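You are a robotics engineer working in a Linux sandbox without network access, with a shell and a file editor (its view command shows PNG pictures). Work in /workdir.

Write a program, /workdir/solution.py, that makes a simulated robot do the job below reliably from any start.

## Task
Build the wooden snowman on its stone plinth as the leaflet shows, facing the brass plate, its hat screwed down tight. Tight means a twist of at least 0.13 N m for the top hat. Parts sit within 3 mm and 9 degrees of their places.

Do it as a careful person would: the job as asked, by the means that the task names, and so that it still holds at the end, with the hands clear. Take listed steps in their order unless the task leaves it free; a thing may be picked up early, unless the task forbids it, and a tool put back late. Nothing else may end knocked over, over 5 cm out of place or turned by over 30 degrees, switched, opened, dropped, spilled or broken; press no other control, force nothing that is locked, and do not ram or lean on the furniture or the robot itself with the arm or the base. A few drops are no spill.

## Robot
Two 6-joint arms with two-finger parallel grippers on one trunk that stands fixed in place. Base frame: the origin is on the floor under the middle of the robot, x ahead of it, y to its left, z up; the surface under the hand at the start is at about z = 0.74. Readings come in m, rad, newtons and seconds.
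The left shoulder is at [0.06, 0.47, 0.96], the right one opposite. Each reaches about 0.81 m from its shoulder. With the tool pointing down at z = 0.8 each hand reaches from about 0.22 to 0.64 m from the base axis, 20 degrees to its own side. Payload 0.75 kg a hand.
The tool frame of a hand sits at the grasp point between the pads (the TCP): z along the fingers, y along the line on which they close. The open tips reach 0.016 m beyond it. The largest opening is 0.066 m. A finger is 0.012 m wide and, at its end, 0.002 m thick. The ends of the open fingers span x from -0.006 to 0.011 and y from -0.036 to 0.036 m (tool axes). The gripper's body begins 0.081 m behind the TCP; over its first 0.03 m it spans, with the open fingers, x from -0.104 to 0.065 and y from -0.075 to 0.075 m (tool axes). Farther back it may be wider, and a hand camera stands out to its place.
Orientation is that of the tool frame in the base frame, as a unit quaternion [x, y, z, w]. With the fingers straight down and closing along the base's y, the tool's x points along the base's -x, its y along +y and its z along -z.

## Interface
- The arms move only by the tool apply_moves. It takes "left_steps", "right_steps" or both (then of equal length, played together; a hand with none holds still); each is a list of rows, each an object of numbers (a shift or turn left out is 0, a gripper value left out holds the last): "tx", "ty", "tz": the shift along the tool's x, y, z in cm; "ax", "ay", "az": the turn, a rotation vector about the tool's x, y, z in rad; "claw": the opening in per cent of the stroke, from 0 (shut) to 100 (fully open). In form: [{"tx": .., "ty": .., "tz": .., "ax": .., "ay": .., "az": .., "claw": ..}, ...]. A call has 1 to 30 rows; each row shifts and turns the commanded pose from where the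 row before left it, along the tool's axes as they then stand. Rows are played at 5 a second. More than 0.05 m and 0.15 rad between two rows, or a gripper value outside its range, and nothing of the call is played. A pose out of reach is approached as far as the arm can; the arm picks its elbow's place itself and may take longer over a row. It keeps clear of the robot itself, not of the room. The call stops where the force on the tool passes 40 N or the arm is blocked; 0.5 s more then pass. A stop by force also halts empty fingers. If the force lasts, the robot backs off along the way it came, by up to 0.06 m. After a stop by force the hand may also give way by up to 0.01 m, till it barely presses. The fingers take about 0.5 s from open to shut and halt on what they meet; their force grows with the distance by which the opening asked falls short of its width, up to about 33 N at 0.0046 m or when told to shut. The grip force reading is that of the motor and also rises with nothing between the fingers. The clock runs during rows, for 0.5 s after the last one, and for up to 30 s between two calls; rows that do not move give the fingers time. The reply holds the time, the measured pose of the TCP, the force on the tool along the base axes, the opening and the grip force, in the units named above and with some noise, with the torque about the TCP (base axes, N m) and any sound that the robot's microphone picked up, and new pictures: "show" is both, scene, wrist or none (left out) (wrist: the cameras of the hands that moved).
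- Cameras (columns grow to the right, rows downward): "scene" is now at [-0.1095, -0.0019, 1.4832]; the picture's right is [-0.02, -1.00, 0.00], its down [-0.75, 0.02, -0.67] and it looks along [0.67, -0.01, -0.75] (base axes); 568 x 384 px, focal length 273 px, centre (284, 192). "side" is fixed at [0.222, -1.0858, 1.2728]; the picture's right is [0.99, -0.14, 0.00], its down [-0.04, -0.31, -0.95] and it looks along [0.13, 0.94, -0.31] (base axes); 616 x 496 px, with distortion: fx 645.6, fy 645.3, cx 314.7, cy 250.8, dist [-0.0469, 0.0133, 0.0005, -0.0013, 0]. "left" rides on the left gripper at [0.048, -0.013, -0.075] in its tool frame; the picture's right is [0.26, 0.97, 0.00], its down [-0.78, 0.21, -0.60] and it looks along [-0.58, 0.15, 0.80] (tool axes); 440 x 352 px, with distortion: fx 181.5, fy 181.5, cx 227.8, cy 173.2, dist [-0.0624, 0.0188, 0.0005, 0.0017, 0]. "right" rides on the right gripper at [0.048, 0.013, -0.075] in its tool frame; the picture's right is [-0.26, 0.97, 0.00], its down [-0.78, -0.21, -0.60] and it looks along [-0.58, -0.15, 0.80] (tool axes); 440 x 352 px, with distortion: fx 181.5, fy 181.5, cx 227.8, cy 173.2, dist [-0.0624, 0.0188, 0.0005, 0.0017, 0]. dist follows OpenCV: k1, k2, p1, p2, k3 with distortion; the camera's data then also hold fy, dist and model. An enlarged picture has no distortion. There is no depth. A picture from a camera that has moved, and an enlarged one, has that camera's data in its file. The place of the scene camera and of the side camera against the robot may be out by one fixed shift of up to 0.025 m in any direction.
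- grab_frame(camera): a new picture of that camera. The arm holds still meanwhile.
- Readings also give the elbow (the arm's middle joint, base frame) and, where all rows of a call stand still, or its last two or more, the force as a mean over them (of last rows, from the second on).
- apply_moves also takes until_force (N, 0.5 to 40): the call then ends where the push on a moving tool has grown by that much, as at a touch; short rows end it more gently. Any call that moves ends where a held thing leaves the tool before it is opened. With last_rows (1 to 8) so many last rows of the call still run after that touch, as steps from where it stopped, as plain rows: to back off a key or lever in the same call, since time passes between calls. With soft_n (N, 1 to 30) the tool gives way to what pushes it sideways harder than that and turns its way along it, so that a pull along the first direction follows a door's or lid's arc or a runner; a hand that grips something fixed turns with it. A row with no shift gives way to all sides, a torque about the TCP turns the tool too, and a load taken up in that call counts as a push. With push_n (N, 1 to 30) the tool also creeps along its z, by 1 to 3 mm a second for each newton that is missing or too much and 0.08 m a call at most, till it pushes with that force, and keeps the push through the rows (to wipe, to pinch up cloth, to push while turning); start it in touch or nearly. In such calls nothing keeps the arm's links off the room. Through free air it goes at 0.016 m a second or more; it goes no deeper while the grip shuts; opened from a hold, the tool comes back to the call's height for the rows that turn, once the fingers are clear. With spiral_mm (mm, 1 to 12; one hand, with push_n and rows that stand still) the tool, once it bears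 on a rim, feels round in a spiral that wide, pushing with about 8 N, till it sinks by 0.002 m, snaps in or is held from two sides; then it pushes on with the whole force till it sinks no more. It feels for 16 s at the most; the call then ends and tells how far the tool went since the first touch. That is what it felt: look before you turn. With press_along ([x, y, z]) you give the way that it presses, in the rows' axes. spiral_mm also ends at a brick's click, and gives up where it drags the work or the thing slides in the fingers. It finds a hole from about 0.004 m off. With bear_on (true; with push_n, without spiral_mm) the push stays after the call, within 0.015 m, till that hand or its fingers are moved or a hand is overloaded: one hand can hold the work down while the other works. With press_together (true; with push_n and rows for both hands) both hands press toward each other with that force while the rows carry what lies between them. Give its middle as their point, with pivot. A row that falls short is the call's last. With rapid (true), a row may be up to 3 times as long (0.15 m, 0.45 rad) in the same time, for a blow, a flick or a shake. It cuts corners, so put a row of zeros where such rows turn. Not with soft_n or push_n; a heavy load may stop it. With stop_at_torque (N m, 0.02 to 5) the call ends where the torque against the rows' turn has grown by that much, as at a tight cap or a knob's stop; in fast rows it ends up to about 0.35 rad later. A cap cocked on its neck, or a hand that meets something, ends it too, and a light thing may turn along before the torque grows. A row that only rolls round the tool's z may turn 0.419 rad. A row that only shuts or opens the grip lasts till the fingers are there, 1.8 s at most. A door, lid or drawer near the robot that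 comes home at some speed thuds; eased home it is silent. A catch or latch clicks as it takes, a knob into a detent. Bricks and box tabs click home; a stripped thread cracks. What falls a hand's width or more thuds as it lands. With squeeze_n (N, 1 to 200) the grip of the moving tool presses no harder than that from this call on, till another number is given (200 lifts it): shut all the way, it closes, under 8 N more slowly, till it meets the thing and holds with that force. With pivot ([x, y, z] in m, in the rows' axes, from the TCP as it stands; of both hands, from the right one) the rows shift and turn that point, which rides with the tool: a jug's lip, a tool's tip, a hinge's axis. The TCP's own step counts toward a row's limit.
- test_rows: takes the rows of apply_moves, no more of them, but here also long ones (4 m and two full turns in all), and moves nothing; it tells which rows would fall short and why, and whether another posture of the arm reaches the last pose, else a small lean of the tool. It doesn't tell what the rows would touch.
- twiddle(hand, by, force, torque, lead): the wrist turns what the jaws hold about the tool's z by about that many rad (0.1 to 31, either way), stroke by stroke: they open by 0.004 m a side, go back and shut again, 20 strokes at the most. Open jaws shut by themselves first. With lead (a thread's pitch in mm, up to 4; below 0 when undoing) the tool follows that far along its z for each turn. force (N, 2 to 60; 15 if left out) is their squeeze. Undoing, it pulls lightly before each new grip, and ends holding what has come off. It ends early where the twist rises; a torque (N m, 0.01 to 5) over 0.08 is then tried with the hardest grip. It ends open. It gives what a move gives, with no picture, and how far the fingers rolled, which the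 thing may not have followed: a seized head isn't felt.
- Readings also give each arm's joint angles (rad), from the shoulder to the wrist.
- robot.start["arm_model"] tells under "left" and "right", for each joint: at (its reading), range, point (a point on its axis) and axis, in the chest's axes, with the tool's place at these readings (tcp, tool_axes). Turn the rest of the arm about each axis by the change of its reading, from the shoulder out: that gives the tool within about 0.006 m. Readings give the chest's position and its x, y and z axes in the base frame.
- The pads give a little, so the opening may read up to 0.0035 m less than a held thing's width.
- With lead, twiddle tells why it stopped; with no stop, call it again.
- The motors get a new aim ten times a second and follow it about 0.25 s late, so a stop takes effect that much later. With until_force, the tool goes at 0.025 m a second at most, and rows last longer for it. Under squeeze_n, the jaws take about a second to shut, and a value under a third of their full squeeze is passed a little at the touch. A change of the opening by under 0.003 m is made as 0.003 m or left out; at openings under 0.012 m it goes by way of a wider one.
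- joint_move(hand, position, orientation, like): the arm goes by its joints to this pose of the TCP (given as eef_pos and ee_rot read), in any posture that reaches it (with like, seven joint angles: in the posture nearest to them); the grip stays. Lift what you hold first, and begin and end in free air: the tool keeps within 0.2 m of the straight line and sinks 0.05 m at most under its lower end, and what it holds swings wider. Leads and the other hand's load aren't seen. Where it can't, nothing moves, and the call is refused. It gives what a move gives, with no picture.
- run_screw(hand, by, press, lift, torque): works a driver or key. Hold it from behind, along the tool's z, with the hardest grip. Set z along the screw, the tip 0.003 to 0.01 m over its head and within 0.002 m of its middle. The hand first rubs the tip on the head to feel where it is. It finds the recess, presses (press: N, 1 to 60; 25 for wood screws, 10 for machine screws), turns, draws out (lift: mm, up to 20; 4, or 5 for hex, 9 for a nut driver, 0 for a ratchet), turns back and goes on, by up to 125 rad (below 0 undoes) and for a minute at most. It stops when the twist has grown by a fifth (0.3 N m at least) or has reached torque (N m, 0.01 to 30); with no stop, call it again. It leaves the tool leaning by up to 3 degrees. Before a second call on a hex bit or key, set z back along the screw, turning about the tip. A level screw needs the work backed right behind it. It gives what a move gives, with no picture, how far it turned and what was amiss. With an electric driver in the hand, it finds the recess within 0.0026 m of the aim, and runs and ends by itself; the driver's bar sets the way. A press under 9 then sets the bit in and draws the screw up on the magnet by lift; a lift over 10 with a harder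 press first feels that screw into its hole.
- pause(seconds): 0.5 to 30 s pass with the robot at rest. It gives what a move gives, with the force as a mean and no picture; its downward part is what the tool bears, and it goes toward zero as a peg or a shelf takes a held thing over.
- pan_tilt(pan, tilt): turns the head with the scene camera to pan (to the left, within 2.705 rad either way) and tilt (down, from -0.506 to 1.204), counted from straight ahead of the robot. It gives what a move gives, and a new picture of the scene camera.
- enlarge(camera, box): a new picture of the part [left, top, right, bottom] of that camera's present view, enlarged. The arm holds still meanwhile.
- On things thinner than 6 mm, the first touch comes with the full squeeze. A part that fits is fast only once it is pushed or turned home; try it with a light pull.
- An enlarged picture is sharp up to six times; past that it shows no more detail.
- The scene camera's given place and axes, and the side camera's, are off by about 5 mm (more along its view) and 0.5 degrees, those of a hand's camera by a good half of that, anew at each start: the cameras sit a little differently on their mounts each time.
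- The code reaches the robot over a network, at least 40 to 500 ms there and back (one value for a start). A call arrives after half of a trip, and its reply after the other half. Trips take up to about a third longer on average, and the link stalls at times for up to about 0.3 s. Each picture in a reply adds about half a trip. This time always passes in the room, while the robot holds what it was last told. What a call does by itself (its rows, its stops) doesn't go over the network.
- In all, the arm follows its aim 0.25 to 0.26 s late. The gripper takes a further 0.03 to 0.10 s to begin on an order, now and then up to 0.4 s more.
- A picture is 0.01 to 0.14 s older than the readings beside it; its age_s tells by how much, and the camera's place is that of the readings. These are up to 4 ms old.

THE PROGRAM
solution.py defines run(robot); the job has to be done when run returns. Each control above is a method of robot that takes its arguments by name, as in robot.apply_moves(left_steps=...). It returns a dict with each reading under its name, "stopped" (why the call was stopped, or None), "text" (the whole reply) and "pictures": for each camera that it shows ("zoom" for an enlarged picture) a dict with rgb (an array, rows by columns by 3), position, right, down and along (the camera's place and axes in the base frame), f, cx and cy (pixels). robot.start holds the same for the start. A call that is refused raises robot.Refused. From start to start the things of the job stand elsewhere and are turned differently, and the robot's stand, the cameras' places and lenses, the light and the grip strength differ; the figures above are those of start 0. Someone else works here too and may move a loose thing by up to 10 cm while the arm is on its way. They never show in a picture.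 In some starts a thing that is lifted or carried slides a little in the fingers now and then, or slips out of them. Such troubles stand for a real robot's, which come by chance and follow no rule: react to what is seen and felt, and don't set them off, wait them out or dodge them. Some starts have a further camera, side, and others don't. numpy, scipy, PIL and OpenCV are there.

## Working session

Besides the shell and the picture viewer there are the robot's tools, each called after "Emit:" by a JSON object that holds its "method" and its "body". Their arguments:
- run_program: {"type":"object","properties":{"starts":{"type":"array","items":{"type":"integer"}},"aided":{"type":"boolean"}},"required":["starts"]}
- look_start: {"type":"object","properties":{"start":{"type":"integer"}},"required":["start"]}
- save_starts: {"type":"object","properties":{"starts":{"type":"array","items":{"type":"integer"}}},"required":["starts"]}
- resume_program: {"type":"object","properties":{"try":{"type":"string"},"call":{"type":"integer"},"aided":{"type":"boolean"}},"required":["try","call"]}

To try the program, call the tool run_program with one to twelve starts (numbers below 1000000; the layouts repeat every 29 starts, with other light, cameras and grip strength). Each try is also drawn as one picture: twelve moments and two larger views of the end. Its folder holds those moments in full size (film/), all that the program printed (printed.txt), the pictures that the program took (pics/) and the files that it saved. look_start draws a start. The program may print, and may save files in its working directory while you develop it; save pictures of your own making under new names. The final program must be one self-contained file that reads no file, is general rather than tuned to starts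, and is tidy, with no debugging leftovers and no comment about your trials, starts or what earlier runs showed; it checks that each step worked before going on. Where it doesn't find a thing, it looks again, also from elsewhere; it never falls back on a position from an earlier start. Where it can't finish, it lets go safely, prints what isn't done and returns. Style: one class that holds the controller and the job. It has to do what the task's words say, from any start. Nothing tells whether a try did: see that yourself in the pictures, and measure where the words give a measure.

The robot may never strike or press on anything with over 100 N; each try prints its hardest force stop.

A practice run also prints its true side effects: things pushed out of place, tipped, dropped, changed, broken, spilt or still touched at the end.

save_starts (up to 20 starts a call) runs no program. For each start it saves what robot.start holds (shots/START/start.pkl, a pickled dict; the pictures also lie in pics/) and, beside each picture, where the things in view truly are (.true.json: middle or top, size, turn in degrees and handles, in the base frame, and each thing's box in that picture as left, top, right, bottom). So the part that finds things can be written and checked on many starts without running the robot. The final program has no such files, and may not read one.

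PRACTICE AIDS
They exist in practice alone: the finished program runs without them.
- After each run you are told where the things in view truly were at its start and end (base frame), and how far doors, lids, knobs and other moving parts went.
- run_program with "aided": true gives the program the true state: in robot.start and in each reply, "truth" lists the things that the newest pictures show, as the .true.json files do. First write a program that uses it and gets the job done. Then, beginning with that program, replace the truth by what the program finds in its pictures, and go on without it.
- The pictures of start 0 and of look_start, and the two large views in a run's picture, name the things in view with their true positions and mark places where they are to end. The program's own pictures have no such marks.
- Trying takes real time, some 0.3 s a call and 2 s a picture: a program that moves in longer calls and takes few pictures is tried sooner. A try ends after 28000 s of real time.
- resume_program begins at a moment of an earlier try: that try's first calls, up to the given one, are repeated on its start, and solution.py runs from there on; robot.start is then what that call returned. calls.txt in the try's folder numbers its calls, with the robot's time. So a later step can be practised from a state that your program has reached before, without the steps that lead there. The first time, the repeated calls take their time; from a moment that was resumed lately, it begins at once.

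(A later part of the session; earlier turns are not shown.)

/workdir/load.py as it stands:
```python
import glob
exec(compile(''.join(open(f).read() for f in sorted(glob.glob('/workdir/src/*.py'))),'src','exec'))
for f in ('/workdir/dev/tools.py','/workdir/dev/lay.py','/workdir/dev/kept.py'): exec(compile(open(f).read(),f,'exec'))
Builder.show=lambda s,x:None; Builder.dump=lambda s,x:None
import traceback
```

```bash
cd /workdir; cat src/j_hands.py src/k_job.py
```

```text
    # ------------------------------------------------------------ taking and fitting parts

    def approach(self, arm, thing, grip):
        """Brings the open fingers before a part, and then nearly around it."""
        self.use(arm)
        self.claw(arm, opening(grip.width))
        self.travel(arm, self.solve(arm, world(thing) @ grip.tool @ shift(-Z * STANDOFF)))
        self.look(arm, thing)
        off = twist(arm.hand.frame, world(thing) @ grip.tool @ shift(-Z * STANDOFF))
        print('approach', off / np.repeat([DEG, MM], 3))  #D
        if np.linalg.norm(off[:3]) > 20 * DEG or np.linalg.norm(off[3:]) > 20 * MM:
            raise Trouble(f'the {thing.name} lies otherwise than it did')
        self.glide(arm, world(thing) @ grip.tool @ shift(-Z * 18 * MM))
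        self.look(arm, thing)

    def shut_on(self, arm, thing, grip, squeeze):
        """Steers the open fingers to their place on a part and shuts them."""
        for _ in range(4):
            off = twist(arm.hand.frame, world(thing) @ grip.tool)
            if np.abs(off[3:]).max() < 1 * MM and np.abs(off[:3]).max() < 1.5 * DEG:
                break
            self.glide(arm, world(thing) @ grip.tool)
            self.look(arm, thing)
        off = twist(arm.hand.frame, world(thing) @ grip.tool)
        print('take off', _, off[:3] / DEG, off[3:] / MM)  #D
        if np.abs(off[3:]).max() > 4 * MM:
            raise Trouble(f'the fingers do not get around the {thing.name}')
        self.claw(arm, 0, squeeze)
        print('width', arm.width, grip.width)  #D
        if abs(arm.width - grip.width + 1 * MM) > 4 * MM:
            raise Trouble(f'the {thing.name} is not in the fingers')

    def grasp(self, arm, thing, grip):
        """Takes hold of a part where it is. One that sits in another is held lightly."""
        self.approach(arm, thing, grip)
        self.shut_on(arm, thing, grip, LIGHT if thing.bed else FIRM)
        arm.place = Record(base=thing.parent, seat=thing.frame, entry=thing.bed)
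        thing.girth = arm.width
        self.hold(arm, thing)
        if not arm.place.entry:
            thing.anchor = shift(-Y * carry(thing.frame, grip.tool[:3, 3])[1]) @ thing.frame

    def lift(self, arm):
        """Lifts the held part, or draws it out of its hole in short steps and sees that the holder stays behind."""
        thing, source = arm.held, arm.place
        first, before = self.seat(source), thing.frame
        if source.entry:
            height, stride = twist(first, world(thing))[5], (4 if source.entry < .04 else 30) * MM
            for _ in range(12):
                if height > source.entry - 5 * MM:
                    break
                aim = min(height + stride, source.entry - 3 * MM)
                self.play(arm, self.line(arm, first @ shift(Z * aim) @ inverse(thing.frame), 4 * MM))
                source.base.spread = source.base.spread + source.base.sway / 16
                off = self.watch(arm, source, twist(first, world(thing))[5] < source.entry - 1.5 * MM)
                height = off[5]
                print('draw', aim, off / np.repeat([DEG, MM], 3), twist(first, self.seat(source)) / np.repeat([DEG, MM], 3))  #D
            else:
                raise Trouble(f'the {thing.name} sticks in the {source.base.name}')
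            self.claw(arm, 0)
            self.glide(arm, first @ shift(Z * (source.entry + 2 * HOVER)) @ inverse(thing.frame), 6 * MM)
        else:
            self.glide(arm, shift(Z * 2 * HOVER) @ arm.hand.frame, 6 * MM)
        arm.place = None
        self.look(arm, thing, focus=carry(world(thing), thing.skin))
        print('in hand', twist(before, thing.frame) / np.repeat([DEG, MM], 3), arm.width)  #D

    def steer(self, arm, place, height, aside=np.zeros(3), guided=False):
        """Moves the held part to a height over its seat, and gives how far from there it is then seen."""
        base, free = place.base, height > place.entry
        tool = self.seat(place, height) @ shift(aside) @ inverse(arm.held.frame)
        (self.follow if free else self.play)(arm, self.line(arm, tool, (12 if free else 5) * MM))
        if not free and base and base.name in PARTS:
            base.spread = base.spread + doubt(1.5 * Z, .1)
        off = self.watch(arm, place, guided) - np.r_[0, 0, 0, aside]
        print('steer', round(height / MM, 1), off / np.repeat([DEG, MM], 3), aside[:2] / MM, round(heading(base.frame) / DEG, 1) if base else '')  #D
        return off

    def line_up(self, arm, place, height, aside, tolerance, tries):
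        """Brings the held part nearer and nearer to a point just over a height, till it is within the tolerance."""
        for count, hover in enumerate((4, 3, 2.5, 2, 2, 2)):
            off = self.steer(arm, place, height + hover * MM, aside)
            if count + 1 >= tries and np.hypot(*off[3:5]) < tolerance and np.abs(off[:3]).max() < 2 * DEG:
                break
        return off

    def poke(self, arm, place, aside):
        """Lines the held part up just over its hole or post and pushes gently. Tells whether it went in."""
        snug = PARTS[arm.held.name].snug
        mouth = place.entry if snug else place.entry - STUD
        if not snug:
            self.line_up(arm, place, place.entry, aside, 1.3 * MM, 1)
        off = self.line_up(arm, place, mouth, aside, (.6 if snug else 1) * MM, 1 + snug)
        lead = 2.8 * MM
        for _ in range(7):
            before, off = off, self.steer(arm, place, off[5] - lead, aside)
            if off[5] < max(mouth - 4.3 * MM, 2 * MM):
                return True
            if off[5] > before[5] - 1 * MM:
                if off[5] > mouth - 1.2 * MM or lead > 6 * MM:
                    break
                lead += 2.5 * MM
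        return False

    def hover(self, arm, place):
        """Looks at the held part from well over its hole or post. Tells whether it has swung in the fingers."""
        self.watch(arm, place, False)
        return arm.held.kind == 'broom' and self.find_tip(arm)

    def enter(self, arm, place):
        """Brings the held part to its hole or post and pokes, a little elsewhere each time, till it goes in.
        A peg that is stopped stands on the rim, which tells its tip's distance from the camera."""
        thing, item, mends = arm.held, PARTS[arm.held.name], []
        for height in (place.entry + STANDOFF, place.entry + 12 * MM):
            tool = self.seat(place, height) @ inverse(thing.frame)
            if height < place.entry + STANDOFF or self.roomy(arm, tool, 15 * MM):
                self.travel(arm, self.solve(arm, tool))
                self.look(arm, thing)
        arm.place = place
        if not place.entry:
            return
        if thing.kind == 'broom':
            self.hover(arm, place)
        for poke in POKES[:12 if item.peg else 6 if item.snug else 3]:
            ray = unit(carry(inverse(self.seat(place, place.entry)), world(arm.camera)[:3, 3]))
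            mend = np.clip(np.median(mends or [0]), -2.5 * MM, 2.5 * MM)
            if self.poke(arm, place, np.dot(poke - (mend, 0), [unit(ray * (1, 1, 0)), unit(np.cross(Z, ray))])):
                return
            stopped = inverse(self.seat(place)) @ arm.hand.frame
            rise = place.entry + 12 * MM - (stopped @ thing.frame)[2, 3]
            self.play(arm, self.line(arm, self.seat(place, rise) @ stopped))
            if self.hover(arm, place):
                mends = []
            elif item.peg and ray[2] > .4:
                mends.append((place.entry - .4 * MM - (stopped @ thing.frame)[2, 3]) * np.hypot(*ray[:2]) / ray[2])
            print('MEND', np.divide(mends, MM))  #D
        thing.askew = not item.peg
        raise Trouble(f'the {thing.name} does not go in')

    def push_home(self, arm, place):
        """Pushes the held part down to its seat, harder while it doesn't move."""
        thing, snug = arm.held, PARTS[arm.held.name].snug
        if snug and place.entry:
            self.claw(arm, 0, LIGHT)
        height, push = twist(self.seat(place), world(thing))[5], 1 * MM
        for _ in range(12):
            aim = max(height - (6 if snug else 40) * MM, place.drop)
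            before, height = height, self.steer(arm, place, aim - push, guided=place.entry > 0)[5]
            if height < place.drop + .5 * MM + push / 2 or push > 6 * MM:
                break
            push += 2 * MM * (height > (before + aim) / 2 or aim == place.drop)
        if place.base and place.base.name in PARTS:
            self.centre(arm, place)

    def centre(self, arm, place):
        """Turns a ball to the middle of its play on the post, by the held peg that sits in it."""
        ball = place.base
        for _ in range(3):
            off = twist(PARTS[ball.name].seat, ball.frame)[2]
            if abs(off) < 1.5 * DEG:
                break
            self.steer(arm, Record(base=ball, seat=pose(-Z * off) @ place.seat, entry=place.entry), -1 * MM, guided=True)

    def release(self, arm, place):
        """Lets the held part go at a place, backs off and looks how it sits there."""
        thing = arm.held
        self.claw(arm, opening(arm.width))
        arm.held = arm.place = None
        self.lodge(thing, place, (0, 0, 1, 0, 0, PARTS[thing.name].snug))
        if PARTS[thing.name].peg:
            self.settle(thing, place)
        self.glide(arm, arm.hand.frame @ shift(-Z * STANDOFF))
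        self.look(arm, thing, focus=np.vstack([carry(world(thing), thing.skin), self.seat(place)[:3, 3] + .03 * spokes(4)]))
        thing.sway = SEATED if place.entry else ON_TABLE
        print('left', twist(place.seat, thing.frame) / np.repeat([DEG, MM], 3))  #D

    def set_down(self, arm):
        """Puts the held part on a free spot of the table, upright if it can stand, where it is then sought anew."""
        thing, finger = arm.held, FINGER_SKIN + Y * arm.width / 2
        tools = (SPINS[:, None] @ [pose(Y * tilt * DEG) for tilt in range(120, 241, 5)]).reshape(-1, 4, 4)
        lowest = [(tools[:, 2, :3] @ points.T).min(1) - clearance * MM
                  for points, clearance in ((carry(thing.frame, thing.skin), 1), (finger, 3), (PALM_SKIN, 14))]
        tools[:, 2, 3] = TABLE - np.min(lowest, axis=0)
        slant = np.abs(np.arcsin((tools @ thing.frame)[:, 2, 2]) - np.pi / 2 * (thing.kind in STANDS))
        costs = slant / (3 * DEG) + (lowest[0] + tools[:, 2, 3] - TABLE) / MM
        spots, room = self.open_table(thing)
        tools = np.array([shift(spot * (1, 1, 0)) for spot in spots]).reshape(-1, 1, 4, 4) @ tools[costs < costs.min() + 4]
        costs = strain(arm, tools) + costs[costs < costs.min() + 4] - room[:, None] / (20 * MM)
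        for tool in tools.reshape(-1, 4, 4)[np.argsort(costs, axis=None)[:900:3]]:
            above, back = shift(Z * 25 * MM) @ tool, tool @ shift(-Z * STANDOFF)
            if crowding([tool, above, back], opening(arm.width), self.solids(but=thing)) < 1 and strain(arm, above) < np.inf:
                self.use(arm)
                self.travel(arm, self.solve(arm, above))
                self.look(arm)
                self.play(arm, self.line(arm, tool, 6 * MM))
                self.claw(arm, opening(arm.width))
                self.lose(thing)
                return self.glide(arm, back)
        raise Trouble(f'no room to put the {thing.name} down')

    def adjust(self, thing):
        """Grips a part that has entered its place, and turns and pushes it home."""
        holds, solids, goal = PARTS[thing.name].grips, self.solids(but=thing), self.goal(thing)
        place = Record(base=goal.base, seat=goal.seat @ SPINS[self.misfit(thing)[1]], entry=goal.entry, drop=0.0)
        costs = [grip_costs(arm, holds, world(thing), Z * 0, solids)[0] + [hold.costs for hold in holds]
                 + grip_costs(arm, holds, self.seat(place), Z * 0, solids)[0] for arm in self.arms]
        if np.min(costs) == np.inf:
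            raise Trouble(f'no grip to set the {thing.name} right')
        which, row, spin = cheapest(costs)
        arm = self.arms[which]
        self.grasp(arm, thing, Record(tool=holds[row].tools[spin], width=holds[row].width))
        self.push_home(arm, place)
        self.release(arm, place)

    # ------------------------------------------------------------ screwing the hat down

    def turn_hat(self, arm, hat, start, first, last):
        """Turns the hand along the hat's thread between two clockwise angles from a pose. Gives the twist that it then feels."""
        angles, hold = np.linspace(first, last, 2 + int(abs(last - first) / .125))[1:], inverse(world(hat)) @ start
        turns = np.array([pose(-Z * angle, -Z * PITCH * angle / (2 * np.pi)) for angle in angles])
        self.play(arm, self.solve(arm, world(hat) @ turns @ hold))
        return -arm.torque

    def screw(self, hat):
        """Turns the hat down stroke by stroke with a grip that slips at the end of the thread, and then
        a little further with the hardest grip. It is tight when the twist has risen enough over the idle one."""
        arm, grip, sweep = self.choose_stroke(hat)
        marks = np.linspace(0, sweep - HEAVE, 1 + int(np.ceil((sweep - HEAVE) / 1.5)))
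        hat.sway, twists = ON_THREAD, [.04]
        self.approach(arm, hat, grip)
        for _ in range(int(9 * 2 * np.pi / marks[-1])):
            self.shut_on(arm, hat, grip, CLUTCH)
            start, height, tight = arm.hand.frame, self.misfit(hat)[0][5], False
            for first, last in zip(marks, marks[1:]):
                twists.append(self.turn_hat(arm, hat, start, first, last))
                idle = np.clip(np.median(twists), 0, .08)
                print('   twist', twists[-1], idle)  #D
                if height - PITCH * last / (2 * np.pi) < .8 * MM and twists[-1] > idle + .09:
                    self.claw(arm, 0)
                    rise = max(twists[-1], self.turn_hat(arm, hat, start, last, last + HEAVE)) - idle
                    print('   rise', rise)  #D
                    last, tight = last + HEAVE, rise > TIGHT
                    break
            self.claw(arm, opening(grip.width))
            if tight:
                self.glide(arm, arm.hand.frame @ shift(-Z * STANDOFF))
            else:
                self.turn_hat(arm, hat, start, last, 0)
            hat.spread, hat.parent.spread = hat.spread + ON_THREAD / 4, hat.parent.spread + ON_TABLE / 16
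            self.look(arm, hat)
            print('hat', self.misfit(hat)[0] / np.repeat([DEG, MM], 3))  #D
            if tight:
                return
        raise Trouble('the hat does not come tight')

    # ------------------------------------------------------------ the job

    def use(self, arm):
        for other in self.arms:
            if other is not arm:
                self.park(other)

    def prepare(self):
        """Finds the things, and how far each arm's readings are off."""
        if self.head is None:
            self.survey()
            for arm in self.arms:
                self.calibrate_camera(arm)
        for name in ('plinth', 'block'):
            if self.things[name].lost:
                self.seek_by_hand(self.things[name])
        middle = (world(self.things['plinth'])[:3, 3] + world(self.things['block'])[:3, 3]) / 2
        for arm in self.arms:
            toward = unit((shoulder(arm.side) - middle) * (1, 1, 0))
            for aside, turn in ((.05, 0), (.1, -50)):
                self.vantage(middle + Y * arm.side * aside, unit(Z + .45 * rot(Z * turn * arm.side * DEG) @ toward), .36, [arm])
                self.look(arm)
        offset = np.mean([arm.error[6:] for arm in self.arms], axis=0) * (1, 1, 0)
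        print('offset', offset, [arm.error for arm in self.arms])  #D
        for item in [self.head] + [thing for thing in self.known() if thing.parent is None]:
            item.frame = shift(-offset) @ item.frame
        self.bare -= offset
        for arm in self.arms:
            arm.error[6:] -= offset
            arm.hand.frame = self.true_tool(arm, arm.joints)
        return True

    def seated(self, thing):
        """Whether a part is at its place; the hat may still be up on its thread."""
        off = self.misfit(thing)[0]
        if thing.kind == 'hat' and not self.tight:
            off[5] = max(off[5] - PARTS['hat'].drops[0], 0)
        print('MISFIT', thing.name, off / np.repeat([DEG, MM], 3))  #D
        turn = (4 if thing.kind == 'arm' else 7) * DEG
        return np.linalg.norm(off[:2]) < 7 * DEG and abs(off[2]) < turn and np.linalg.norm(off[3:]) < 2.2 * MM

    def free(self, arm):
        """Takes a hand back from where its work has failed; with its part, unless that has slipped home or out."""
        thing, place = arm.held, arm.place
        if thing and place and twist(self.seat(place), world(thing))[5] < place.entry - 6 * MM and self.slipped(arm):
            self.release(arm, place)
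        elif thing and arm.width < 3 * MM:
            print('DROPPED', thing.name)  #D
            self.lose(thing)
        elif thing and place:
            arm.place = None
            self.play(arm, self.line(arm, self.seat(place, place.entry + 2 * HOVER) @ inverse(thing.frame), 4 * MM))
        if not arm.held and self.room(arm, arm.joints, self.solids()) < 15 * MM:
            self.claw(arm, opening(arm.width))
            self.glide(arm, arm.hand.frame @ shift(-Z * STANDOFF))

    def recover(self):
        """Frees the hands after a step has failed, and sees anew where everything is.
        A part that was missed is allowed more sway, and at last given up for lost."""
        for arm in self.arms:
            self.free(arm)
            if arm.held and (arm.held.askew or arm.held.misses > 3):
                self.set_down(arm)
        for thing in self.known():
            if thing.misses > 3:
                self.lose(thing)
            elif thing.misses and thing.parent:
                thing.sway = thing.sway * 2.5
        self.survey()

    def slipped(self, arm):
        return arm.width < arm.held.girth - 4 * MM

    def advance(self, thing):
        """Takes the next step toward having a part at its place. Tells whether it is there."""
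        holder = next((arm for arm in self.arms if arm.held is thing), None)
        lost = [other for other in self.things.values() if other.lost and other.kind != 'leaflet']
        if any(other.amiss for other in self.known() if other.parent is None):
            self.survey()
        elif thing.amiss and not holder:
            self.inspect(thing)
        elif lost:
            self.seek_by_hand(lost[0])
        elif holder:
            place = self.choose_place(holder)
            self.enter(holder, place)
            self.push_home(holder, place)
            thing.sake = None
            self.release(holder, place)
        elif not self.entered(thing):
            self.inspect(thing)
            arm, grip = self.choose_grip(thing)
            self.grasp(arm, thing, grip)
            self.lift(arm)
        elif not self.seated(thing):
            self.adjust(thing)
        elif thing.kind == 'hat' and not self.tight:
            self.screw(thing)
            self.tight = True
        else:
            return True
        return False

    def persist(self, step, *arguments):
        """Repeats a step till it tells that its work is done, and starts afresh when it fails."""
        failures = []
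        for _ in range(30):
            try:
                if self.shaken:
                    self.recover()
                self.shaken = False
                if step(*arguments):
                    return
            except (Trouble, ValueError, self.robot.Refused) as trouble:
                print(f'Starting afresh: {trouble}.')
                print(traceback.format_exc() if not isinstance(trouble, Trouble) else '')  #D
                self.shaken, failures = True, failures + [trouble]
                if len(failures) > 7:
                    break
        raise Trouble(failures[-1] if failures else 'the work does not get on')

    def shunt(self, thing):
        """Takes the next step toward moving a part out of the way. Tells whether that is done."""
        return not thing.sake or self.advance(thing)

    def mount(self, name):
        self.persist(self.advance, self.things[name])

    def confirm(self, thing):
        """Looks at a mitten again, which other work may have jostled, and sets it right. Tells whether it was."""
        thing.spread = thing.spread + doubt(8 * Z)
        self.inspect(thing)
        if self.seated(thing):
            return True
        self.mount(thing.name)
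        return False

    def build(self):
        self.persist(self.prepare)
        *snowman, tree, broom = PARTS
        for name in snowman:
            for thing in self.known():
                mover = thing.name in PARTS and thing.parent is None and self.choose_mover(thing)
                if mover:
                    self.persist(self.shunt, mover)
            self.mount(name)
            self.dump(name)  #D
        for name in sorted((tree, broom), key=lambda name: -self.direct_cost(self.things[name])):
            self.mount(name)
            self.dump(name)  #D
        for name in ('left arm', 'right arm'):
            self.persist(self.confirm, self.things[name])
        for name in PARTS:
            self.mount(name)

    def withdraw(self):
        """Lays down whatever the hands still hold, and parks them. Tells that this is done."""
        for arm in self.arms:
            self.free(arm)
            if arm.held:
                self.set_down(arm)
        for arm in self.arms:
            self.park(arm)
        return True

    def work(self):
        """Does the job as far as it can, takes the hands clear, and says what is left."""
        for stage in (self.build, lambda: self.persist(self.withdraw)):
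            try:
                self.shaken = False
                stage()
            except Trouble as trouble:
                print(f'Giving up: {trouble}.')
        known = [thing.name for thing in self.known()]
        left = [f'the {name} is not at its place' for name in PARTS if name not in known or not self.seated(self.things[name])]
        left += [] if self.tight else ['the hat is not screwed tight']
        print('Not done: ' + '; '.join(left) + '.' if left else 'The snowman is built and its hat is tight.')


def run(robot):
    Builder(robot).work()
```

```bash
cd /workdir; cat dev/hooks.py dev/full.py dev/e14.py dev/replay.py dev/ed.py rep.sh lg.sh t28.py
```

```text
import glob, pickle, time, sys, traceback, os
np.set_printoptions(precision=2, suppress=True, linewidth=200)
exec(open('/workdir/dev/lay.py').read())
def overlay(sights, scale=2):
    pic=sights[0].pic
    im=cv2.resize(np.clip(pic.colours[...,::-1],0,255).astype(np.uint8),None,fx=scale,fy=scale,interpolation=cv2.INTER_CUBIC)
    for s in sights:
        l=outline(s)
        if not len(l.points): continue
        off,w=nearest_edges(s.pic,l,3)
        for p,o,ww in zip(l.places,off,w):
            col=(0,255,0) if (ww>.3 and abs(o)<.6) else (0,255,255) if (ww>.3 and abs(o)<1.2) else (255,0,255)
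            cv2.circle(im,tuple(int(x) for x in np.rint(((p+.5)*scale-.5)*16)),14,col,-1,cv2.LINE_AA,4)
    return im
LOG=open('log.txt','w')
import faulthandler; faulthandler.dump_traceback_later(LIMIT if 'LIMIT' in globals() else 2400,exit=True,file=LOG)
def print(*a,**k):
    if a and a[0]=='      refind' and max([x[0] for x in a[3:]]+[-99])<a[2]: return
    if a and a[0]=='      refind': a=a[:3]+max(a[3:],key=lambda x:x[0])
    import builtins; builtins.print(*a,file=LOG,flush=True)
class Counter:
    def __init__(s,robot): s.r=robot; s.n=0; s.start=robot.start; s.Refused=robot.Refused; s.last=robot.start
    def __getattr__(s,k):
        f=getattr(s.r,k)
        def g(**kw):
            r=f(**kw); s.n+=1; s.last=r
            if r.get('stopped') or 'sound' in r['text']: print('  REPLY',s.n,k,r['text'][:400].replace('\n',' | '))
            return r
        return g
class Dev(Builder):
    shown=0
    def show(s,sights):
        if not sights: return
        if s.keep is not None: s.keep.append(dict(n=s.shown+1,col=sights[0].pic.colours.astype(np.float16),f=sights[0].pic.focal,c=sights[0].pic.centre,cam=world(sights[0].camera),things={getattr(x,'name','fingers'):(world(x),x.shape if not hasattr(x,'name') else x.kind,x.margin) for x in sights[0].screens+[sights[0].body]}))
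        s.shown+=1; os.makedirs('ov',exist_ok=True)
        cv2.imwrite(f'ov/{s.shown:03d}.jpg',overlay(sights),[cv2.IMWRITE_JPEG_QUALITY,85])
        print(f'  [{s.shown} c{s.robot.n}]',' '.join(f"{getattr(x.body,'name','fing').replace(' ','')[:6]}:{x.count}/{x.support:.2f}" for x in sights if getattr(x,'count',0)>8), getattr(s,'innovation',np.zeros(6))/np.repeat([DEG,MM],3))
    def follow(s,arm,path):
        Builder.follow(s,arm,path); print('   joints off',np.rint((arm.joints-path[-1])*1e3).astype(int),'rows',len(path),'lags',np.rint(arm.lags[1:]*1e3).astype(int).tolist())
    keep=None
    def snap(s,arm,focus=None):
        pic=Builder.snap(s,arm,focus); os.makedirs('st',exist_ok=True)
        class P(pickle.Pickler):
            def persistent_id(p,o):
                return 'x' if isinstance(o,Record) and (hasattr(o,'edges') or hasattr(o,'colours')) or isinstance(o,np.ndarray) and o.size>400 else None
        with open(f'st/{s.robot.n}.pkl','wb') as f: P(f).dump(dict(things=s.things,arms=s.arms,arm=arm.name,head=s.head))
        return pic
    def side(s,point,zoom=6):
        if 'side' not in s.robot.start['pictures'] and not os.environ.get('SIDE'): pass
        try: p=s.snap('side')
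        except Exception as e: return
        os.makedirs('ov',exist_ok=True); s.shown+=1; q=s.snap('side',pixels(p,carry(inverse(p.told),point)),zoom); cv2.imwrite(f'ov/{s.shown:03d}.jpg',np.uint8(q.colours[...,::-1])); print('side',s.shown)
    def prepare(s):
        Builder.prepare(s); s.dump('prep'); return True
    def mount(s,name):
        print('=====',name,'c',s.robot.n,'t',round(s.robot.last['time']) if 'time' in s.robot.last else ''); Builder.mount(s,name)
    def recover(s):
        s.dump('trouble'); Builder.recover(s)
    def dump(s,tag):
        for a in s.arms: a.view=None; a.lens=Record(size=a.lens.size,focal=a.lens.focal,centre=a.lens.centre)
        pickle.dump({k:v for k,v in vars(s).items() if k not in('robot','keep')},open(f'state_{tag.replace(" ","_")}_c{s.robot.n}.pkl','wb'))

def revive(robot,path):
    b=Dev.__new__(Dev); b.robot=Counter(robot); vars(b).update(pickle.load(open(path,'rb'))); b.robot.n=int(path.split('_c')[-1][:-4])
    for n,t in b.things.items():
        t.kind=PARTS[n].kind if n in PARTS else n; t.shape=SHAPES[t.kind]; t.misses=0; t.askew=False; t.skin=skin(t.shape,6*MM)
    for a in b.arms:
        a.fingers.margin=1.5*MM; a.reach=getattr(a,'reach',.595)
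        if not hasattr(a,'lags'): a.lags=np.zeros((3,6))
    b.note(robot.start) if 'left_joint angles' in robot.start else None
    return b
def run(robot):
    b=Dev(Counter(robot)); t0=time.time()
    try: b.work()
    except Exception: print(traceback.format_exc())
    print('END',time.time()-t0,b.robot.n,[n for n in PARTS if not b.seated(b.things[n])],b.tight)
def run(robot):
    b=revive(robot,'/workdir/runs/039_start30/state_right_arm_c394.pkl')
    def truth(t):
        r=b.robot.enlarge(camera='scene',box=[230,90,420,230]); T=r.get('truth') or []
        T=T['things'] if isinstance(T,dict) else T
        m=min([x for x in T if x['name']=='mitten arm'],key=lambda x:np.linalg.norm(np.array(x['centre'])-world(t)[:3,3]))
        return (m['yaw']-[x['yaw'] for x in T if x['name'][:6]=='button'][0]+180)%360-180
    def trial(thing,roll,droop=0,firm=False,push=1):
        thing.spread=thing.spread+doubt(8*Z); b.inspect(thing); row=[f'est {b.misfit(thing)[0][2]/DEG:.0f} true {truth(thing)} ->']
        holds, solids, goal = PARTS[thing.name].grips, b.solids(but=thing), b.goal(thing)
        down, middle = -b.seat(goal)[2, :3], shift(Z * goal.entry / 2)
        place = Record(base=goal.base, seat=goal.seat @ middle @ pose(unit(np.cross(Z, down)) * droop*DEG) @ inverse(middle) @ pose(Z*roll*DEG), entry=goal.entry, drop=0.0)
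        costs = [grip_costs(arm, holds, world(thing), Z * 0, solids)[0] + [hold.costs for hold in holds]
                 + grip_costs(arm, holds, b.seat(place), Z * 0, solids)[0] for arm in b.arms]
        which, row_, spin = cheapest(costs); arm = b.arms[which]
        b.grasp(arm, thing, Record(tool=holds[row_].tools[spin], width=holds[row_].width)); row.append(f'gripped {truth(thing)} closing {np.round(world(thing)[:3,:3].T@arm.hand.frame[:3,1],1)}')
        if firm: b.claw(arm,0)
        b.steer(arm,place,-1*MM,guided=True); b.steer(arm,place,-push*MM,guided=True)
        row.append(f'held {truth(thing)}')
        b.claw(arm, opening(arm.width)); row.append(f'open {truth(thing)}')
        b.release(arm, Record(**{**vars(place),'seat':goal.seat})); row.append(f'off {truth(thing)}'); b.note(b.robot.pause(seconds=30)); row.append(f'+30s {truth(thing)}')
        print('TRIAL',thing.name,roll,droop,firm,push,*row)
    for args in [(0,),(0,),(0,3),(0,3),(0,5),(8,3),(-8,3),(20,3),(0,3,True,7)]:
        for n in ('right arm','left arm'):
            try: trial(b.things[n],*args)
            except Trouble as e:
                print('TRIAL failed',e)
                for a in b.arms:
                    if a.held: b.release(a,b.goal(a.held))
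            except Exception: print(traceback.format_exc()); return
import json,pickle,os,time,sys
from PIL import Image
np.set_printoptions(precision=2, suppress=True, linewidth=200)
exec(open('/workdir/dev/hooks.py').read().split('LOG=')[0])
class Off(Builder):
    def show(s,sights):
        s.last=sights
        if s.loud: print('     ',' '.join(f"{getattr(x.body,'name','fing').replace(' ','')[:6]}:{x.count}/{x.support:.2f}" for x in sights if getattr(x,'count',0)>8))
    loud=False
    def snap(s,arm,focus=None): return s.pic
def offline(run,state,start):
    b=Off.__new__(Off); vars(b).update(pickle.load(open(glob.glob(f'/workdir/runs/{run}/state_{state}.pkl')[0],'rb'))); b.run=run
    st=pickle.load(open(f'/workdir/shots/{start}/start.pkl','rb'))
    for n,t in b.things.items(): t.shape=SHAPES[t.kind]
    for a in b.arms:
        a.lens=picture(st['pictures'][a.name]); a.nominal=inverse(tool_at(a.side,read_joints(st,a.name)))@a.lens.told
    return b
def feed(b,arm,n,width=None):
    E=[int(l.split()[0]) for l in open(f'/workdir/runs/{b.run}/calls.txt') if l.split()[3]=='enlarge']
    f=sorted(glob.glob(f'/workdir/runs/{b.run}/pics/*_zoom.json'),key=lambda x:int(os.path.basename(x).split('_')[0]))[E.index(n)]; raw=json.load(open(f)); raw['rgb']=np.array(Image.open(f[:-4]+'png').convert('RGB'))
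    b.pic=picture(raw); j=joints_for(arm.side,b.pic.told@inverse(arm.nominal))
    arm.spread=arm.spread+np.linalg.norm(j-arm.joints)*np.diag(np.r_[[.004]*6,[.001]*3]**2); arm.joints=j; arm.hand.frame=b.true_tool(arm,j)
    if width: arm.width=width
    return b.pic
def moment(run,call):
    "state just before the look at this call, with its picture"
    class U(pickle.Unpickler):
        def persistent_load(u,i): return None
    d=U(open(f'/workdir/runs/{run}/st/{call}.pkl','rb')).load(); b=Off.__new__(Off); vars(b).update(d); b.run=run
    for n,t in b.things.items(): t.shape=SHAPES[t.kind]; t.skin=skin(t.shape,6*MM)
    arm=[a for a in b.arms if a.name==d['arm']][0]; b.pic=zoom_pic(run,call)
    return b,arm
def zoom_pic(run,n):
    E=[int(l.split()[0]) for l in open(f'/workdir/runs/{run}/calls.txt') if l.split()[3]=='enlarge']
    f=sorted(glob.glob(f'/workdir/runs/{run}/pics/*_zoom.json'),key=lambda x:int(os.path.basename(x).split('_')[0]))[E.index(n)]; raw=json.load(open(f)); raw['rgb']=np.array(Image.open(f[:-4]+'png').convert('RGB'))
    return picture(raw)
def sub(f,a,b,n=1):
    f=f if '/' in f else __import__('glob').glob(f'/workdir/src/{f}*.py')[0]
    s=open(f).read(); assert s.count(a)>=1,(f,a); open(f,'w').write(s.replace(a,b) if n==0 else s.replace(a,b,n))
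def cut(f,a,b,new):
    "replace from marker a up to (not including) marker b"
    f=f if '/' in f else __import__('glob').glob(f'/workdir/src/{f}*.py')[0]
    s=open(f).read(); i=s.index(a); j=len(s) if b is None else s.index(b,i+1); open(f,'w').write(s[:i]+new+s[j:])
#!/bin/bash
for d in /workdir/runs/$1_start*; do echo "## $(basename $d)"; grep -e ===== -e afresh -e END -e DROPPED -e Error -e Giving -e "Not done" -e REPLY -e "   rise" $d/log.txt | sed -e 's/===== //' -e 's/Starting afresh: /!! /' -e 's/ | left_eef.*//' | awk '/ c [0-9]+ t/{if(!($1$2 in s)){printf "%s ",$1"@"$(NF-2)}; s[$1$2]=1; next}{print "\n   " substr($0,1,150)}' | grep -v '^$'; echo "   pokes missed: $(grep -c MEND $d/log.txt)"; done
#!/bin/bash
# lg.sh run [tail]: the log without fit lines
d=$(ls -d /workdir/runs/$1* | tail -1); grep -v -e '^  \[' -e 'joints off' $d/log.txt | cut -c1-${3:-170} | tail -${2:-60}
exec(open('t27.py').read().split('for st,name')[0])
import builtins
def print(*a):
    global LAST; LAST=a
for st in eval(sys.argv[1]):
    b=scene(st,eval(sys.argv[2]) if len(sys.argv)>2 else None); t0=time.time(); out=[]
    for n in list(PARTS)[:9]:
        for t in b.known():
            m=t.name in PARTS and t.parent is None and b.choose_mover(t)
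            if m:
                b.choose_grip(m); p=min(m.places,key=lambda p:p.ahead.min()); out.append(f'[{m.name} for {t.name} {LAST[2]:.1f} {p.seat[:2,3]}]'); m.frame=p.seat; m.parent=p.base; m.bed=p.entry; m.sake=None
        t=b.things[n]
        if not t.lost:
            try: b.choose_grip(t); out.append(f'{LAST[2]:.1f}{LAST[3][0]}{LAST[4]:.0f}')
            except Trouble as e: out.append('NONE')
        g=b.goal(t); t.lost=False; t.parent=g.base; t.frame=g.seat; t.bed=g.entry
    builtins.print(st,*out,[round(float(b.way_costs(b.things[n]).min()),1) for n in ('tree','broom')],round(time.time()-t0),flush=True)
```

```bash
cd /workdir; cat t41.py t43.py; grep -h "refind" runs/039_start*/log.txt runs/038_start*/log.txt 2>/dev/null | cut -c1-150 | awk '{print $2,$3}' | sed 's/ [-0-9.]*$//' | sort | uniq -c; grep -h -e "refind plinth" -e "refind block" runs/03[0-9]_start*/log.txt | cut -c1-150 | head -70
```

```text
import re,glob,collections,numpy as np,sys
R=collections.defaultdict(list)
for f in sorted(glob.glob('runs/03[689]_*/log.txt')):
    for l in open(f):
        m=re.match(r'      refind (.*?) (-?[\d.]+) (-?[\d.]+) \[(.*)\] (\w+)',l)
        if m:
            v=np.array(m.group(4).split(),float); R[m.group(1)].append((f[5:8]+f[14:16],float(m.group(2)),float(m.group(3)),np.hypot(*v[:2]),np.linalg.norm(v[2:])))
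for n,v in R.items():
    v=[x for x in v if x[3]>2 or x[4]>1.]
    print(n,len(R[n]),len(v)); print('   '+' | '.join(f'{x[0][1:]} {x[1]:.0f}>{x[2]:.0f} {x[3]:.0f}d {x[4]:.0f}mm' for x in v[::1+len(v)//28]))
exec(open('/workdir/load.py').read()); exec(open('/workdir/dev/replay.py').read())
for run in sys.argv[1:]:
    last={}; row=[]
    for c in sorted(int(os.path.basename(f)[:-4]) for f in glob.glob(f'/workdir/runs/{run}/st/*.pkl')):
        class U(pickle.Unpickler):
            def persistent_load(u,i): return None
        d=U(open(f'/workdir/runs/{run}/st/{c}.pkl','rb')).load()
        if c<34: continue
        for n in ('plinth','block'):
            F=d['things'][n].frame; v=np.r_[F[:2,3]*1e3,heading(F)/DEG]
            if n not in last or np.abs((v-last[n]+180)%360-180).max()>2.5: row.append(f'{n[0]}@{c}:{np.rint(v).astype(int).tolist()}'); last[n]=v
    print(run,*row)
      5 block
    100 broom
     11 buttoned ball
     27 earmuffs
     10 hat
     14 head
     42 large ball
     30 left arm
     41 nose
     18 plinth
     42 right arm
     22 scarf
     26 tree
      refind block 14.7 16.5 [ 0.    0.   -0.17 -0.47  0.  ]
      refind plinth -0.1 3.3 [ 0.    0.    1.52 -9.99  0.  ]
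      refind plinth 0.3 1.6 [ 0.    0.   -1.68  9.88  0.  ]
      refind plinth 4.0 15.8 [ 0.    0.    7.05 -2.61  0.  ]
      refind plinth 3.6 17.1 [ 0.    0.    6.39 -2.59  0.  ]
      refind plinth -118.1 -125.2 [ 0.    0.   -0.05  3.18  0.  ]
      refind plinth 13.3 20.7 [0.   0.   7.11 0.29 0.  ]
      refind plinth -51.0 212.0 [ 0.    0.   -5.65 11.46  0.  ] False
      refind plinth -6.6 3.9 [  0.     0.    -2.5  -10.43   0.  ] True
      refind block 7.4 10.0 [0.   0.   4.28 2.26 0.  ] True
      refind block 7.0 9.8 [0.   0.   4.67 2.06 0.  ] True
      refind plinth -0.2 6.6 [0.   0.   0.04 2.69 0.  ] False
      refind block -5.3 48.4 [ 0.    0.    9.66 -7.42  0.  ] False
      refind plinth -10.5 11.6 [ 0.    0.   -0.44  8.88  0.  ] False
      refind block -5.6 48.9 [ 0.    0.   10.31 -7.83  0.  ] False
      refind plinth -8.8 11.0 [ 0.    0.   -1.05  8.75  0.  ] True
      refind plinth 4.3 46.9 [ 0.    0.    0.99 -6.12  0.  ] False
      refind plinth 8.1 14.6 [0.   0.   1.18 2.76 0.  ] False
      refind plinth 2.7 4.8 [0.   0.   2.36 0.64 0.  ] True
      refind plinth 2.6 4.8 [0.   0.   2.3  0.66 0.  ] True
      refind plinth -68.7 -49.2 [ 0.    0.   -7.57  7.49  0.  ] True
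      refind plinth 2.0 4.7 [  0.     0.   -15.72  -0.72   0.  ] False
      refind plinth 8.2 8.5 [0.   0.   0.86 1.44 0.  ] False
      refind plinth 2.8 19.7 [ 0.    0.   -0.8   2.92  0.  ] True
      refind plinth 3.0 30.1 [ 0.    0.   -1.17 -3.68  0.  ] False
      refind plinth 9.7 18.7 [ 0.    0.   -1.57 -5.58  0.  ] True
      refind plinth -45.6 189.1 [0.   0.   1.67 4.84 0.  ] False
      refind plinth 2.7 6.6 [ 0.    0.   -9.44  1.07  0.  ] False
      refind plinth 11.9 16.6 [ 0.    0.   -2.12 -5.27  0.  ] False
      refind plinth 2.3 4.8 [  0.     0.   -13.56   0.22   0.  ] True
      refind block 4.2 5.8 [0.   0.   1.08 4.69 0.  ] False
      refind plinth 0.7 9.1 [0.   0.   0.   3.06 0.  ] False
```

```bash
cd /workdir; grep -n -A90 "STROKE" runs/039_start34/log.txt | grep -v -e 'joints off' | cut -c1-200 | head -130
```

```text
761:STROKE 0.6598307418455254 left 0.0 5.497787143782138
763-  [289 c692] block:74/0.97 plinth:113/0.66 largeb:15/1.00 button:9/0.33 nose:13/1.00 leftar:48/0.92 righta:11/0.91 earmuf:14/1.00 hat:56/0.86 [ 0.05 -0.11  0.05 -0.01 -0.05  1.03]
764-approach [-0.01 -0.15  0.12 -0.66  0.32  0.95]
766-  [290 c694] block:65/1.00 plinth:98/0.68 largeb:18/0.94 button:12/0.25 leftar:61/0.92 earmuf:17/1.00 hat:71/0.89 [ 0.04  0.07 -0.03 -0.    0.02 -1.01]
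768-  [291 c696] block:47/1.00 plinth:100/0.76 largeb:19/0.95 button:12/0.50 leftar:70/0.91 earmuf:20/1.00 hat:74/0.84 [-0.01 -0.03 -0.02  0.19  0.03  0.15]
769-take off 1 [-0.01 -0.1   0.1 ] [-0.72  0.21  0.65]
770-width 0.0288 0.0305
771-   twist 0.0371072730906539 0.03855363654532695
772-   twist 0.07578998576555787 0.04
773-   twist 0.05388788564519383 0.04694394282259692
774-   twist 0.11039405338183396 0.05388788564519383
775-  [292 c705] block:43/1.00 plinth:94/0.78 largeb:16/0.94 button:13/0.38 leftar:67/0.93 earmuf:20/1.00 hat:81/0.85 [-0.01 -0.02 -0.04  0.17 -0.06  0.09]
776-hat [-0.24 -0.1  -0.    0.02  0.13  5.04]
778-  [293 c707] block:44/1.00 plinth:98/0.68 largeb:18/0.89 button:13/0.31 leftar:71/0.93 earmuf:23/1.00 hat:76/0.88 [ 0.01 -0.16 -0.04  0.04  0.08 -1.21]
780-  [294 c709] block:42/1.00 plinth:99/0.68 largeb:19/0.89 button:15/0.40 leftar:68/0.93 earmuf:21/1.00 hat:79/0.89 [-0.   -0.01 -0.03 -0.08 -0.15  0.12]
782-  [295 c711] block:43/1.00 plinth:98/0.73 largeb:19/0.89 button:14/0.50 leftar:67/0.94 earmuf:20/1.00 hat:79/0.85 [-0.01  0.    0.    0.04 -0.05 -0.08]
783-take off 3 [-0.02  0.05 -0.07] [-0.04 -0.65  0.55]
784-width 0.0288 0.0305
785-   twist 0.04364021266021547 0.04876404915270465
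786-   twist 0.04129083003568424 0.04364021266021547
787-   twist 0.07903461079230815 0.04876404915270465
788-   twist -0.0054237227816587 0.04364021266021547
789-  [296 c720] block:46/1.00 plinth:97/0.63 largeb:16/0.94 button:13/0.31 leftar:67/0.91 earmuf:19/1.00 hat:79/0.89 [-0.02  0.   -0.    0.08  0.06  0.02]
790-hat [-0.27 -0.01 -0.   -0.01  0.15  4.75]
792-  [297 c722] block:44/1.00 plinth:94/0.68 largeb:18/0.89 button:13/0.46 leftar:70/0.96 earmuf:21/1.00 hat:78/0.87 [ 0.    0.02 -0.08 -0.19 -0.55 -0.65]
794-  [298 c724] block:40/1.00 plinth:90/0.61 largeb:21/1.00 button:15/0.47 leftar:70/0.94 earmuf:22/1.00 hat:81/0.84 [-0.03  0.    0.04 -0.06  0.05  0.23]
796-  [299 c726] block:41/1.00 plinth:94/0.70 largeb:19/1.00 button:14/0.43 scarf:9/0.78 leftar:73/0.93 earmuf:22/1.00 hat:76/0.87 [ 0.01  0.01 -0.01 -0.07  0.02 -0.14]
798-  [300 c728] block:41/1.00 plinth:95/0.63 largeb:17/0.88 button:12/0.42 leftar:67/0.96 earmuf:19/1.00 hat:80/0.84 [-0.   -0.01  0.01  0.01  0.06 -0.01]
799-take off 3 [ 0.16  0.01 -0.16] [-0.1  -0.55 -0.3 ]
800-width 0.0288 0.0305
801-   twist 0.03874332730655445 0.042465521347949856
802-   twist 0.09746389761561201 0.04364021266021547
803-   twist 0.05157429161465308 0.047607252137434275
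804-   twist 0.061360498329679665 0.05157429161465308
805-  [301 c737] block:44/1.00 plinth:93/0.53 largeb:21/0.90 button:13/0.23 leftar:67/0.93 earmuf:19/1.00 hat:73/0.88 [ 0.01 -0.    0.   -0.01 -0.12  0.05]
806-hat [-0.22  0.1  -0.   -0.02  0.15  4.23]
808-  [302 c739] block:44/1.00 plinth:98/0.64 largeb:18/0.89 button:13/0.31 leftar:68/0.90 earmuf:18/1.00 hat:76/0.89 [-0.07 -0.06 -0.04 -0.28 -0.25 -0.64]
810-  [303 c741] block:39/1.00 plinth:93/0.63 largeb:21/0.95 button:13/0.38 leftar:74/0.92 earmuf:22/1.00 hat:83/0.88 [ 0.03  0.02 -0.    0.1  -0.09  0.12]
811-take off 2 [-0.13  0.12 -0.11] [ 0.59  0.28 -0.27]
812-width 0.0285 0.0305
813-   twist 0.009910091975972313 0.047607252137434275
814-   twist 0.024596070672389652 0.04364021266021547
815-   twist 0.1111796870566117 0.047607252137434275
816-   twist 0.08603744865947384 0.05157429161465308
817-  [304 c750] block:43/1.00 plinth:97/0.42 largeb:21/0.95 button:12/0.25 leftar:71/0.94 earmuf:19/1.00 hat:78/0.86 [-0.01  0.03 -0.01  0.13  0.09  0.08]
818-hat [-0.21  0.17  0.   -0.01  0.14  3.81]
819-take off 0 [-0.34 -0.12  0.28] [-0.82  0.46 -0.63]
820-width 0.0291 0.0305
821-   twist 0.04033180164634982 0.047607252137434275
822-   twist 0.018887205793962535 0.04364021266021547
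823-   twist 0.15880785514190707 0.047607252137434275
824-   twist 0.23279286274242655 0.05157429161465308
825-  [305 c759] block:37/1.00 plinth:96/0.58 largeb:21/0.95 button:12/0.42 leftar:73/0.95 earmuf:20/1.00 hat:80/0.84 [-0.06 -0.05  0.   -0.39 -0.31 -0.2 ]
826-hat [-0.19  0.21  0.   -0.    0.14  3.03]
827-take off 0 [-0.36  0.37  0.31] [ 0.19 -0.75 -0.75]
828-width 0.0285 0.0305
829-   twist 0.14613028237416642 0.052731088629923456
830-   twist 0.17930960128822185 0.05388788564519383
831-   twist 0.1933821376923694 0.05762419198743675
832-   twist 0.267956735462725 0.061360498329679665
833-  [306 c768] block:43/1.00 plinth:101/0.58 largeb:20/0.95 button:13/0.38 leftar:69/0.94 earmuf:20/1.00 hat:80/0.86 [0.08 0.   0.02 0.25 0.16 0.02]
834-hat [-0.17  0.25  0.    0.01  0.14  2.66]
836-  [307 c770] block:41/1.00 plinth:98/0.56 largeb:19/0.95 button:15/0.33 leftar:70/0.94 earmuf:19/1.00 hat:75/0.88 [-0.1   0.03 -0.01  0.28  0.06  0.19]
837-take off 1 [-0.2  -0.06 -0.11] [-0.5  -0.31  0.09]
838-width 0.0288 0.0305
839-   twist 0.21928845166684802 0.06857524204761876
840-   twist 0.17804436747261473 0.07578998576555787
841-   twist 0.34476894902519223 0.077412298278933
842-   twist 0.19581154907287363 0.07903461079230815
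843-  [308 c779] block:42/0.86 plinth:94/0.62 largeb:18/1.00 button:17/0.35 leftar:71/0.86 earmuf:19/0.84 hat:83/0.84 [ 0.03 -0.02  0.02 -0.12 -0.14  0.05]
844-  [309 c779] block:43/0.86 plinth:98/0.65 largeb:19/1.00 leftar:71/0.86 earmuf:18/0.83 hat:82/0.84 [ 0.03 -0.02  0.02 -0.12 -0.14  0.05]
845-hat [-0.13  0.21 -0.    0.03  0.16  2.63]
847-  [310 c781] block:42/0.76 plinth:98/0.68 largeb:18/0.94 button:15/0.27 leftar:72/0.94 earmuf:22/0.91 hat:83/0.88 [ 0.41  0.19 -0.71 -0.14 -5.34  0.38]
849-  [311 c783] block:40/0.80 plinth:94/0.63 largeb:19/0.89 button:15/0.47 leftar:63/0.94 earmuf:19/0.95 hat:77/0.87 [-0.   -0.01 -0.01  0.33  0.09 -0.08]
851-  [312 c785] block:36/0.83 plinth:96/0.59 largeb:19/0.95 button:14/0.50 leftar:73/0.90 earmuf:19/0.89 hat:81/0.86 [-0.01 -0.08  0.02 -0.17  0.08  0.01]
--
868:STROKE 0.9552399283547477 left 0.0 5.497787143782138
870-  [316 c807] block:56/1.00 plinth:122/0.59 largeb:15/1.00 button:11/0.64 nose:14/1.00 leftar:55/0.95 earmuf:14/1.00 hat:50/0.84 [-0.01  0.   -0.02  0.18  0.02 -0.02]
871-approach [ 0.38 -0.09  0.03 -1.53 -7.01  1.26]
873-  [317 c809] block:30/1.00 plinth:96/0.53 largeb:20/0.95 button:16/0.69 scarf:9/1.00 leftar:59/0.93 earmuf:14/1.00 hat:68/0.84 [-0.16 -0.07  0.84  1.13  6.46 -0.52]
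875-  [318 c811] block:19/1.00 plinth:104/0.60 largeb:19/0.95 button:17/0.47 scarf:11/1.00 head:10/0.90 leftar:72/0.93 earmuf:17/0.94 hat:78/0.90 [-0.05  0.    0.   -0.32 -0.23  0.06]
877-  [319 c813] block:26/1.00 plinth:101/0.59 largeb:21/0.95 button:18/0.67 scarf:11/1.00 head:9/0.78 leftar:67/0.94 earmuf:21/1.00 hat:78/0.87 [ 0.01  0.03  0.06 -0.08 -0.02  0.51]
879-  [320 c815] block:25/1.00 plinth:105/0.56 largeb:23/1.00 button:18/0.56 scarf:9/1.00 head:9/0.78 leftar:69/0.88 earmuf:17/0.94 hat:79/0.86 [-0.01  0.03  0.01  0.04  0.14 -0.02]
880-take off 3 [-0.07 -0.15 -0.17] [-0.41 -0.02  0.97]
881-width 0.0291 0.0305
882-   twist 0.09188151071658532 0.06594075535829266
883-   twist 0.17309177888356364 0.08
884-   twist 0.1652862540839376 0.08
885-   twist 0.25721071035588583 0.08
886-  [321 c824] block:22/1.00 plinth:100/0.63 largeb:19/1.00 button:17/0.35 scarf:10/1.00 leftar:71/0.86 earmuf:19/0.95 hat:75/0.88 [-0.01 -0.    0.02 -0.06 -0.    0.03]
887-  [322 c824] block:20/1.00 plinth:103/0.54 largeb:19/1.00 scarf:10/1.00 leftar:70/0.87 earmuf:19/0.79 hat:74/0.88 [-0.01 -0.    0.02 -0.06 -0.    0.03]
888-hat [0.02 0.14 0.   0.08 0.21 2.76]
890-  [323 c826] block:31/1.00 plinth:109/0.61 largeb:19/1.00 button:19/0.42 scarf:9/1.00 leftar:67/0.90 earmuf:17/0.88 hat:77/0.88 [ 0.17  0.19  0.19  0.2  -0.04 -0.22]
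891-take off 1 [-0.2  -0.2  -0.26] [-0.15  0.07 -0.15]
892-width 0.0291 0.0305
893-   twist 0.1491109603831475 0.08
894-   twist 0.1675827619991025 0.08
895-   twist 0.13966016981807258 0.08
896-   twist 0.1811915969488867 0.08
897-  [324 c835] block:20/1.00 plinth:101/0.66 largeb:20/1.00 button:21/0.52 scarf:13/0.85 head:12/0.83 leftar:70/0.86 earmuf:19/0.95 hat:91/0.84 [ 0.05 -0.   -0.01  0.05 -0.03 -0.04]
898-hat [0.01 0.1  0.   0.08 0.26 2.23]
900-  [325 c837] block:21/1.00 plinth:104/0.65 largeb:23/0.96 button:18/0.33 scarf:12/1.00 head:9/0.89 leftar:64/0.94 earmuf:21/0.95 hat:83/0.88 [-0.06  0.1  -0.29 -0.64 -2.76  0.73]
901-  [326 c837] block:21/1.00 plinth:103/0.66 largeb:23/0.96 scarf:12/1.00 head:9/0.89 leftar:65/0.94 earmuf:21/0.90 hat:81/0.89 [-0.06  0.1  -0.29 -0.64 -2.76  0.73]
903-  [327 c839] block:23/0.96 plinth:98/0.67 largeb:21/1.00 button:15/0.47 scarf:11/1.00 leftar:68/0.91 earmuf:18/1.00 hat:75/0.91 [ 0.01 -0.03  0.02  0.05 -0.12  0.09]
905-  [328 c841] block:18/0.94 plinth:104/0.65 largeb:23/0.96 button:17/0.41 scarf:13/1.00 head:11/0.82 leftar:67/0.90 earmuf:18/0.94 hat:82/0.87 [ 0.02  0.   -0.01  0.21  0.09 -0.13]
907-  [329 c843] block:18/1.00 plinth:102/0.65 largeb:22/0.86 button:20/0.50 scarf:11/1.00 head:11/0.82 leftar:64/0.89 earmuf:22/0.91 hat:80/0.88 [ 0.01 -0.   -0.02 -0.04 -0.01 -0.08]
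908-take off 3 [-0.1   0.04 -0.  ] [ 0.17  0.83 -1.01]
909-width 0.0288 0.0305
910-   twist 0.11277770820740667 0.08
911-   twist 0.21068255496453284 0.08
912-   twist 0.026399874044742654 0.08
913-   twist 0.2470035102755412 0.08
914-  [330 c852] block:20/1.00 plinth:100/0.66 largeb:22/0.95 button:20/0.50 scarf:10/1.00 leftar:71/0.89 earmuf:19/1.00 hat:76/0.89 [-0.   -0.02 -0.02 -0.15  0.05 -0.03]
915-hat [0.06 0.04 0.   0.07 0.33 1.86]
917-  [331 c854] block:20/1.00 plinth:103/0.65 largeb:23/0.91 button:17/0.65 scarf:11/1.00 head:10/0.80 leftar:67/0.96 earmuf:23/0.96 hat:79/0.89 [-0.06 -0.02 -0.07  0.29  0.07  0.22]
918-take off 1 [-0.11 -0.01 -0.05] [ 0.25  0.95 -0.7 ]
919-width 0.0288 0.0305
920-   twist 0.1529603762937765 0.08
921-   twist 0.20624508916605924 0.08
922-   twist 0.05718902081607804 0.08
923-   twist 0.26750225926294846 0.08
924-  [332 c863] block:17/1.00 plinth:102/0.64 largeb:24/0.92 button:19/0.42 scarf:11/1.00 leftar:66/0.85 earmuf:21/0.90 hat:75/0.89 [-0.   -0.02  0.03  0.14 -0.02  0.05]
925-hat [ 0.09 -0.01  0.    0.08  0.36  1.7 ]
927-  [333 c865] block:19/1.00 plinth:106/0.63 largeb:23/1.00 button:18/0.44 scarf:13/1.00 head:11/0.91 leftar:68/0.84 earmuf:20/0.95 hat:80/0.88 [-0.05 -0.05  0.07 -0.21  0.16  0.28]
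928-take off 1 [0.02 0.09 0.16] [-0.   -0.04 -0.91]
929-width 0.0291 0.0305
930-   twist 0.16951550447461103 0.08
931-   twist 0.2580803101025915 0.08
932-   twist 0.15449032911408647 0.08
933-   twist 0.23720627408995593 0.08
```

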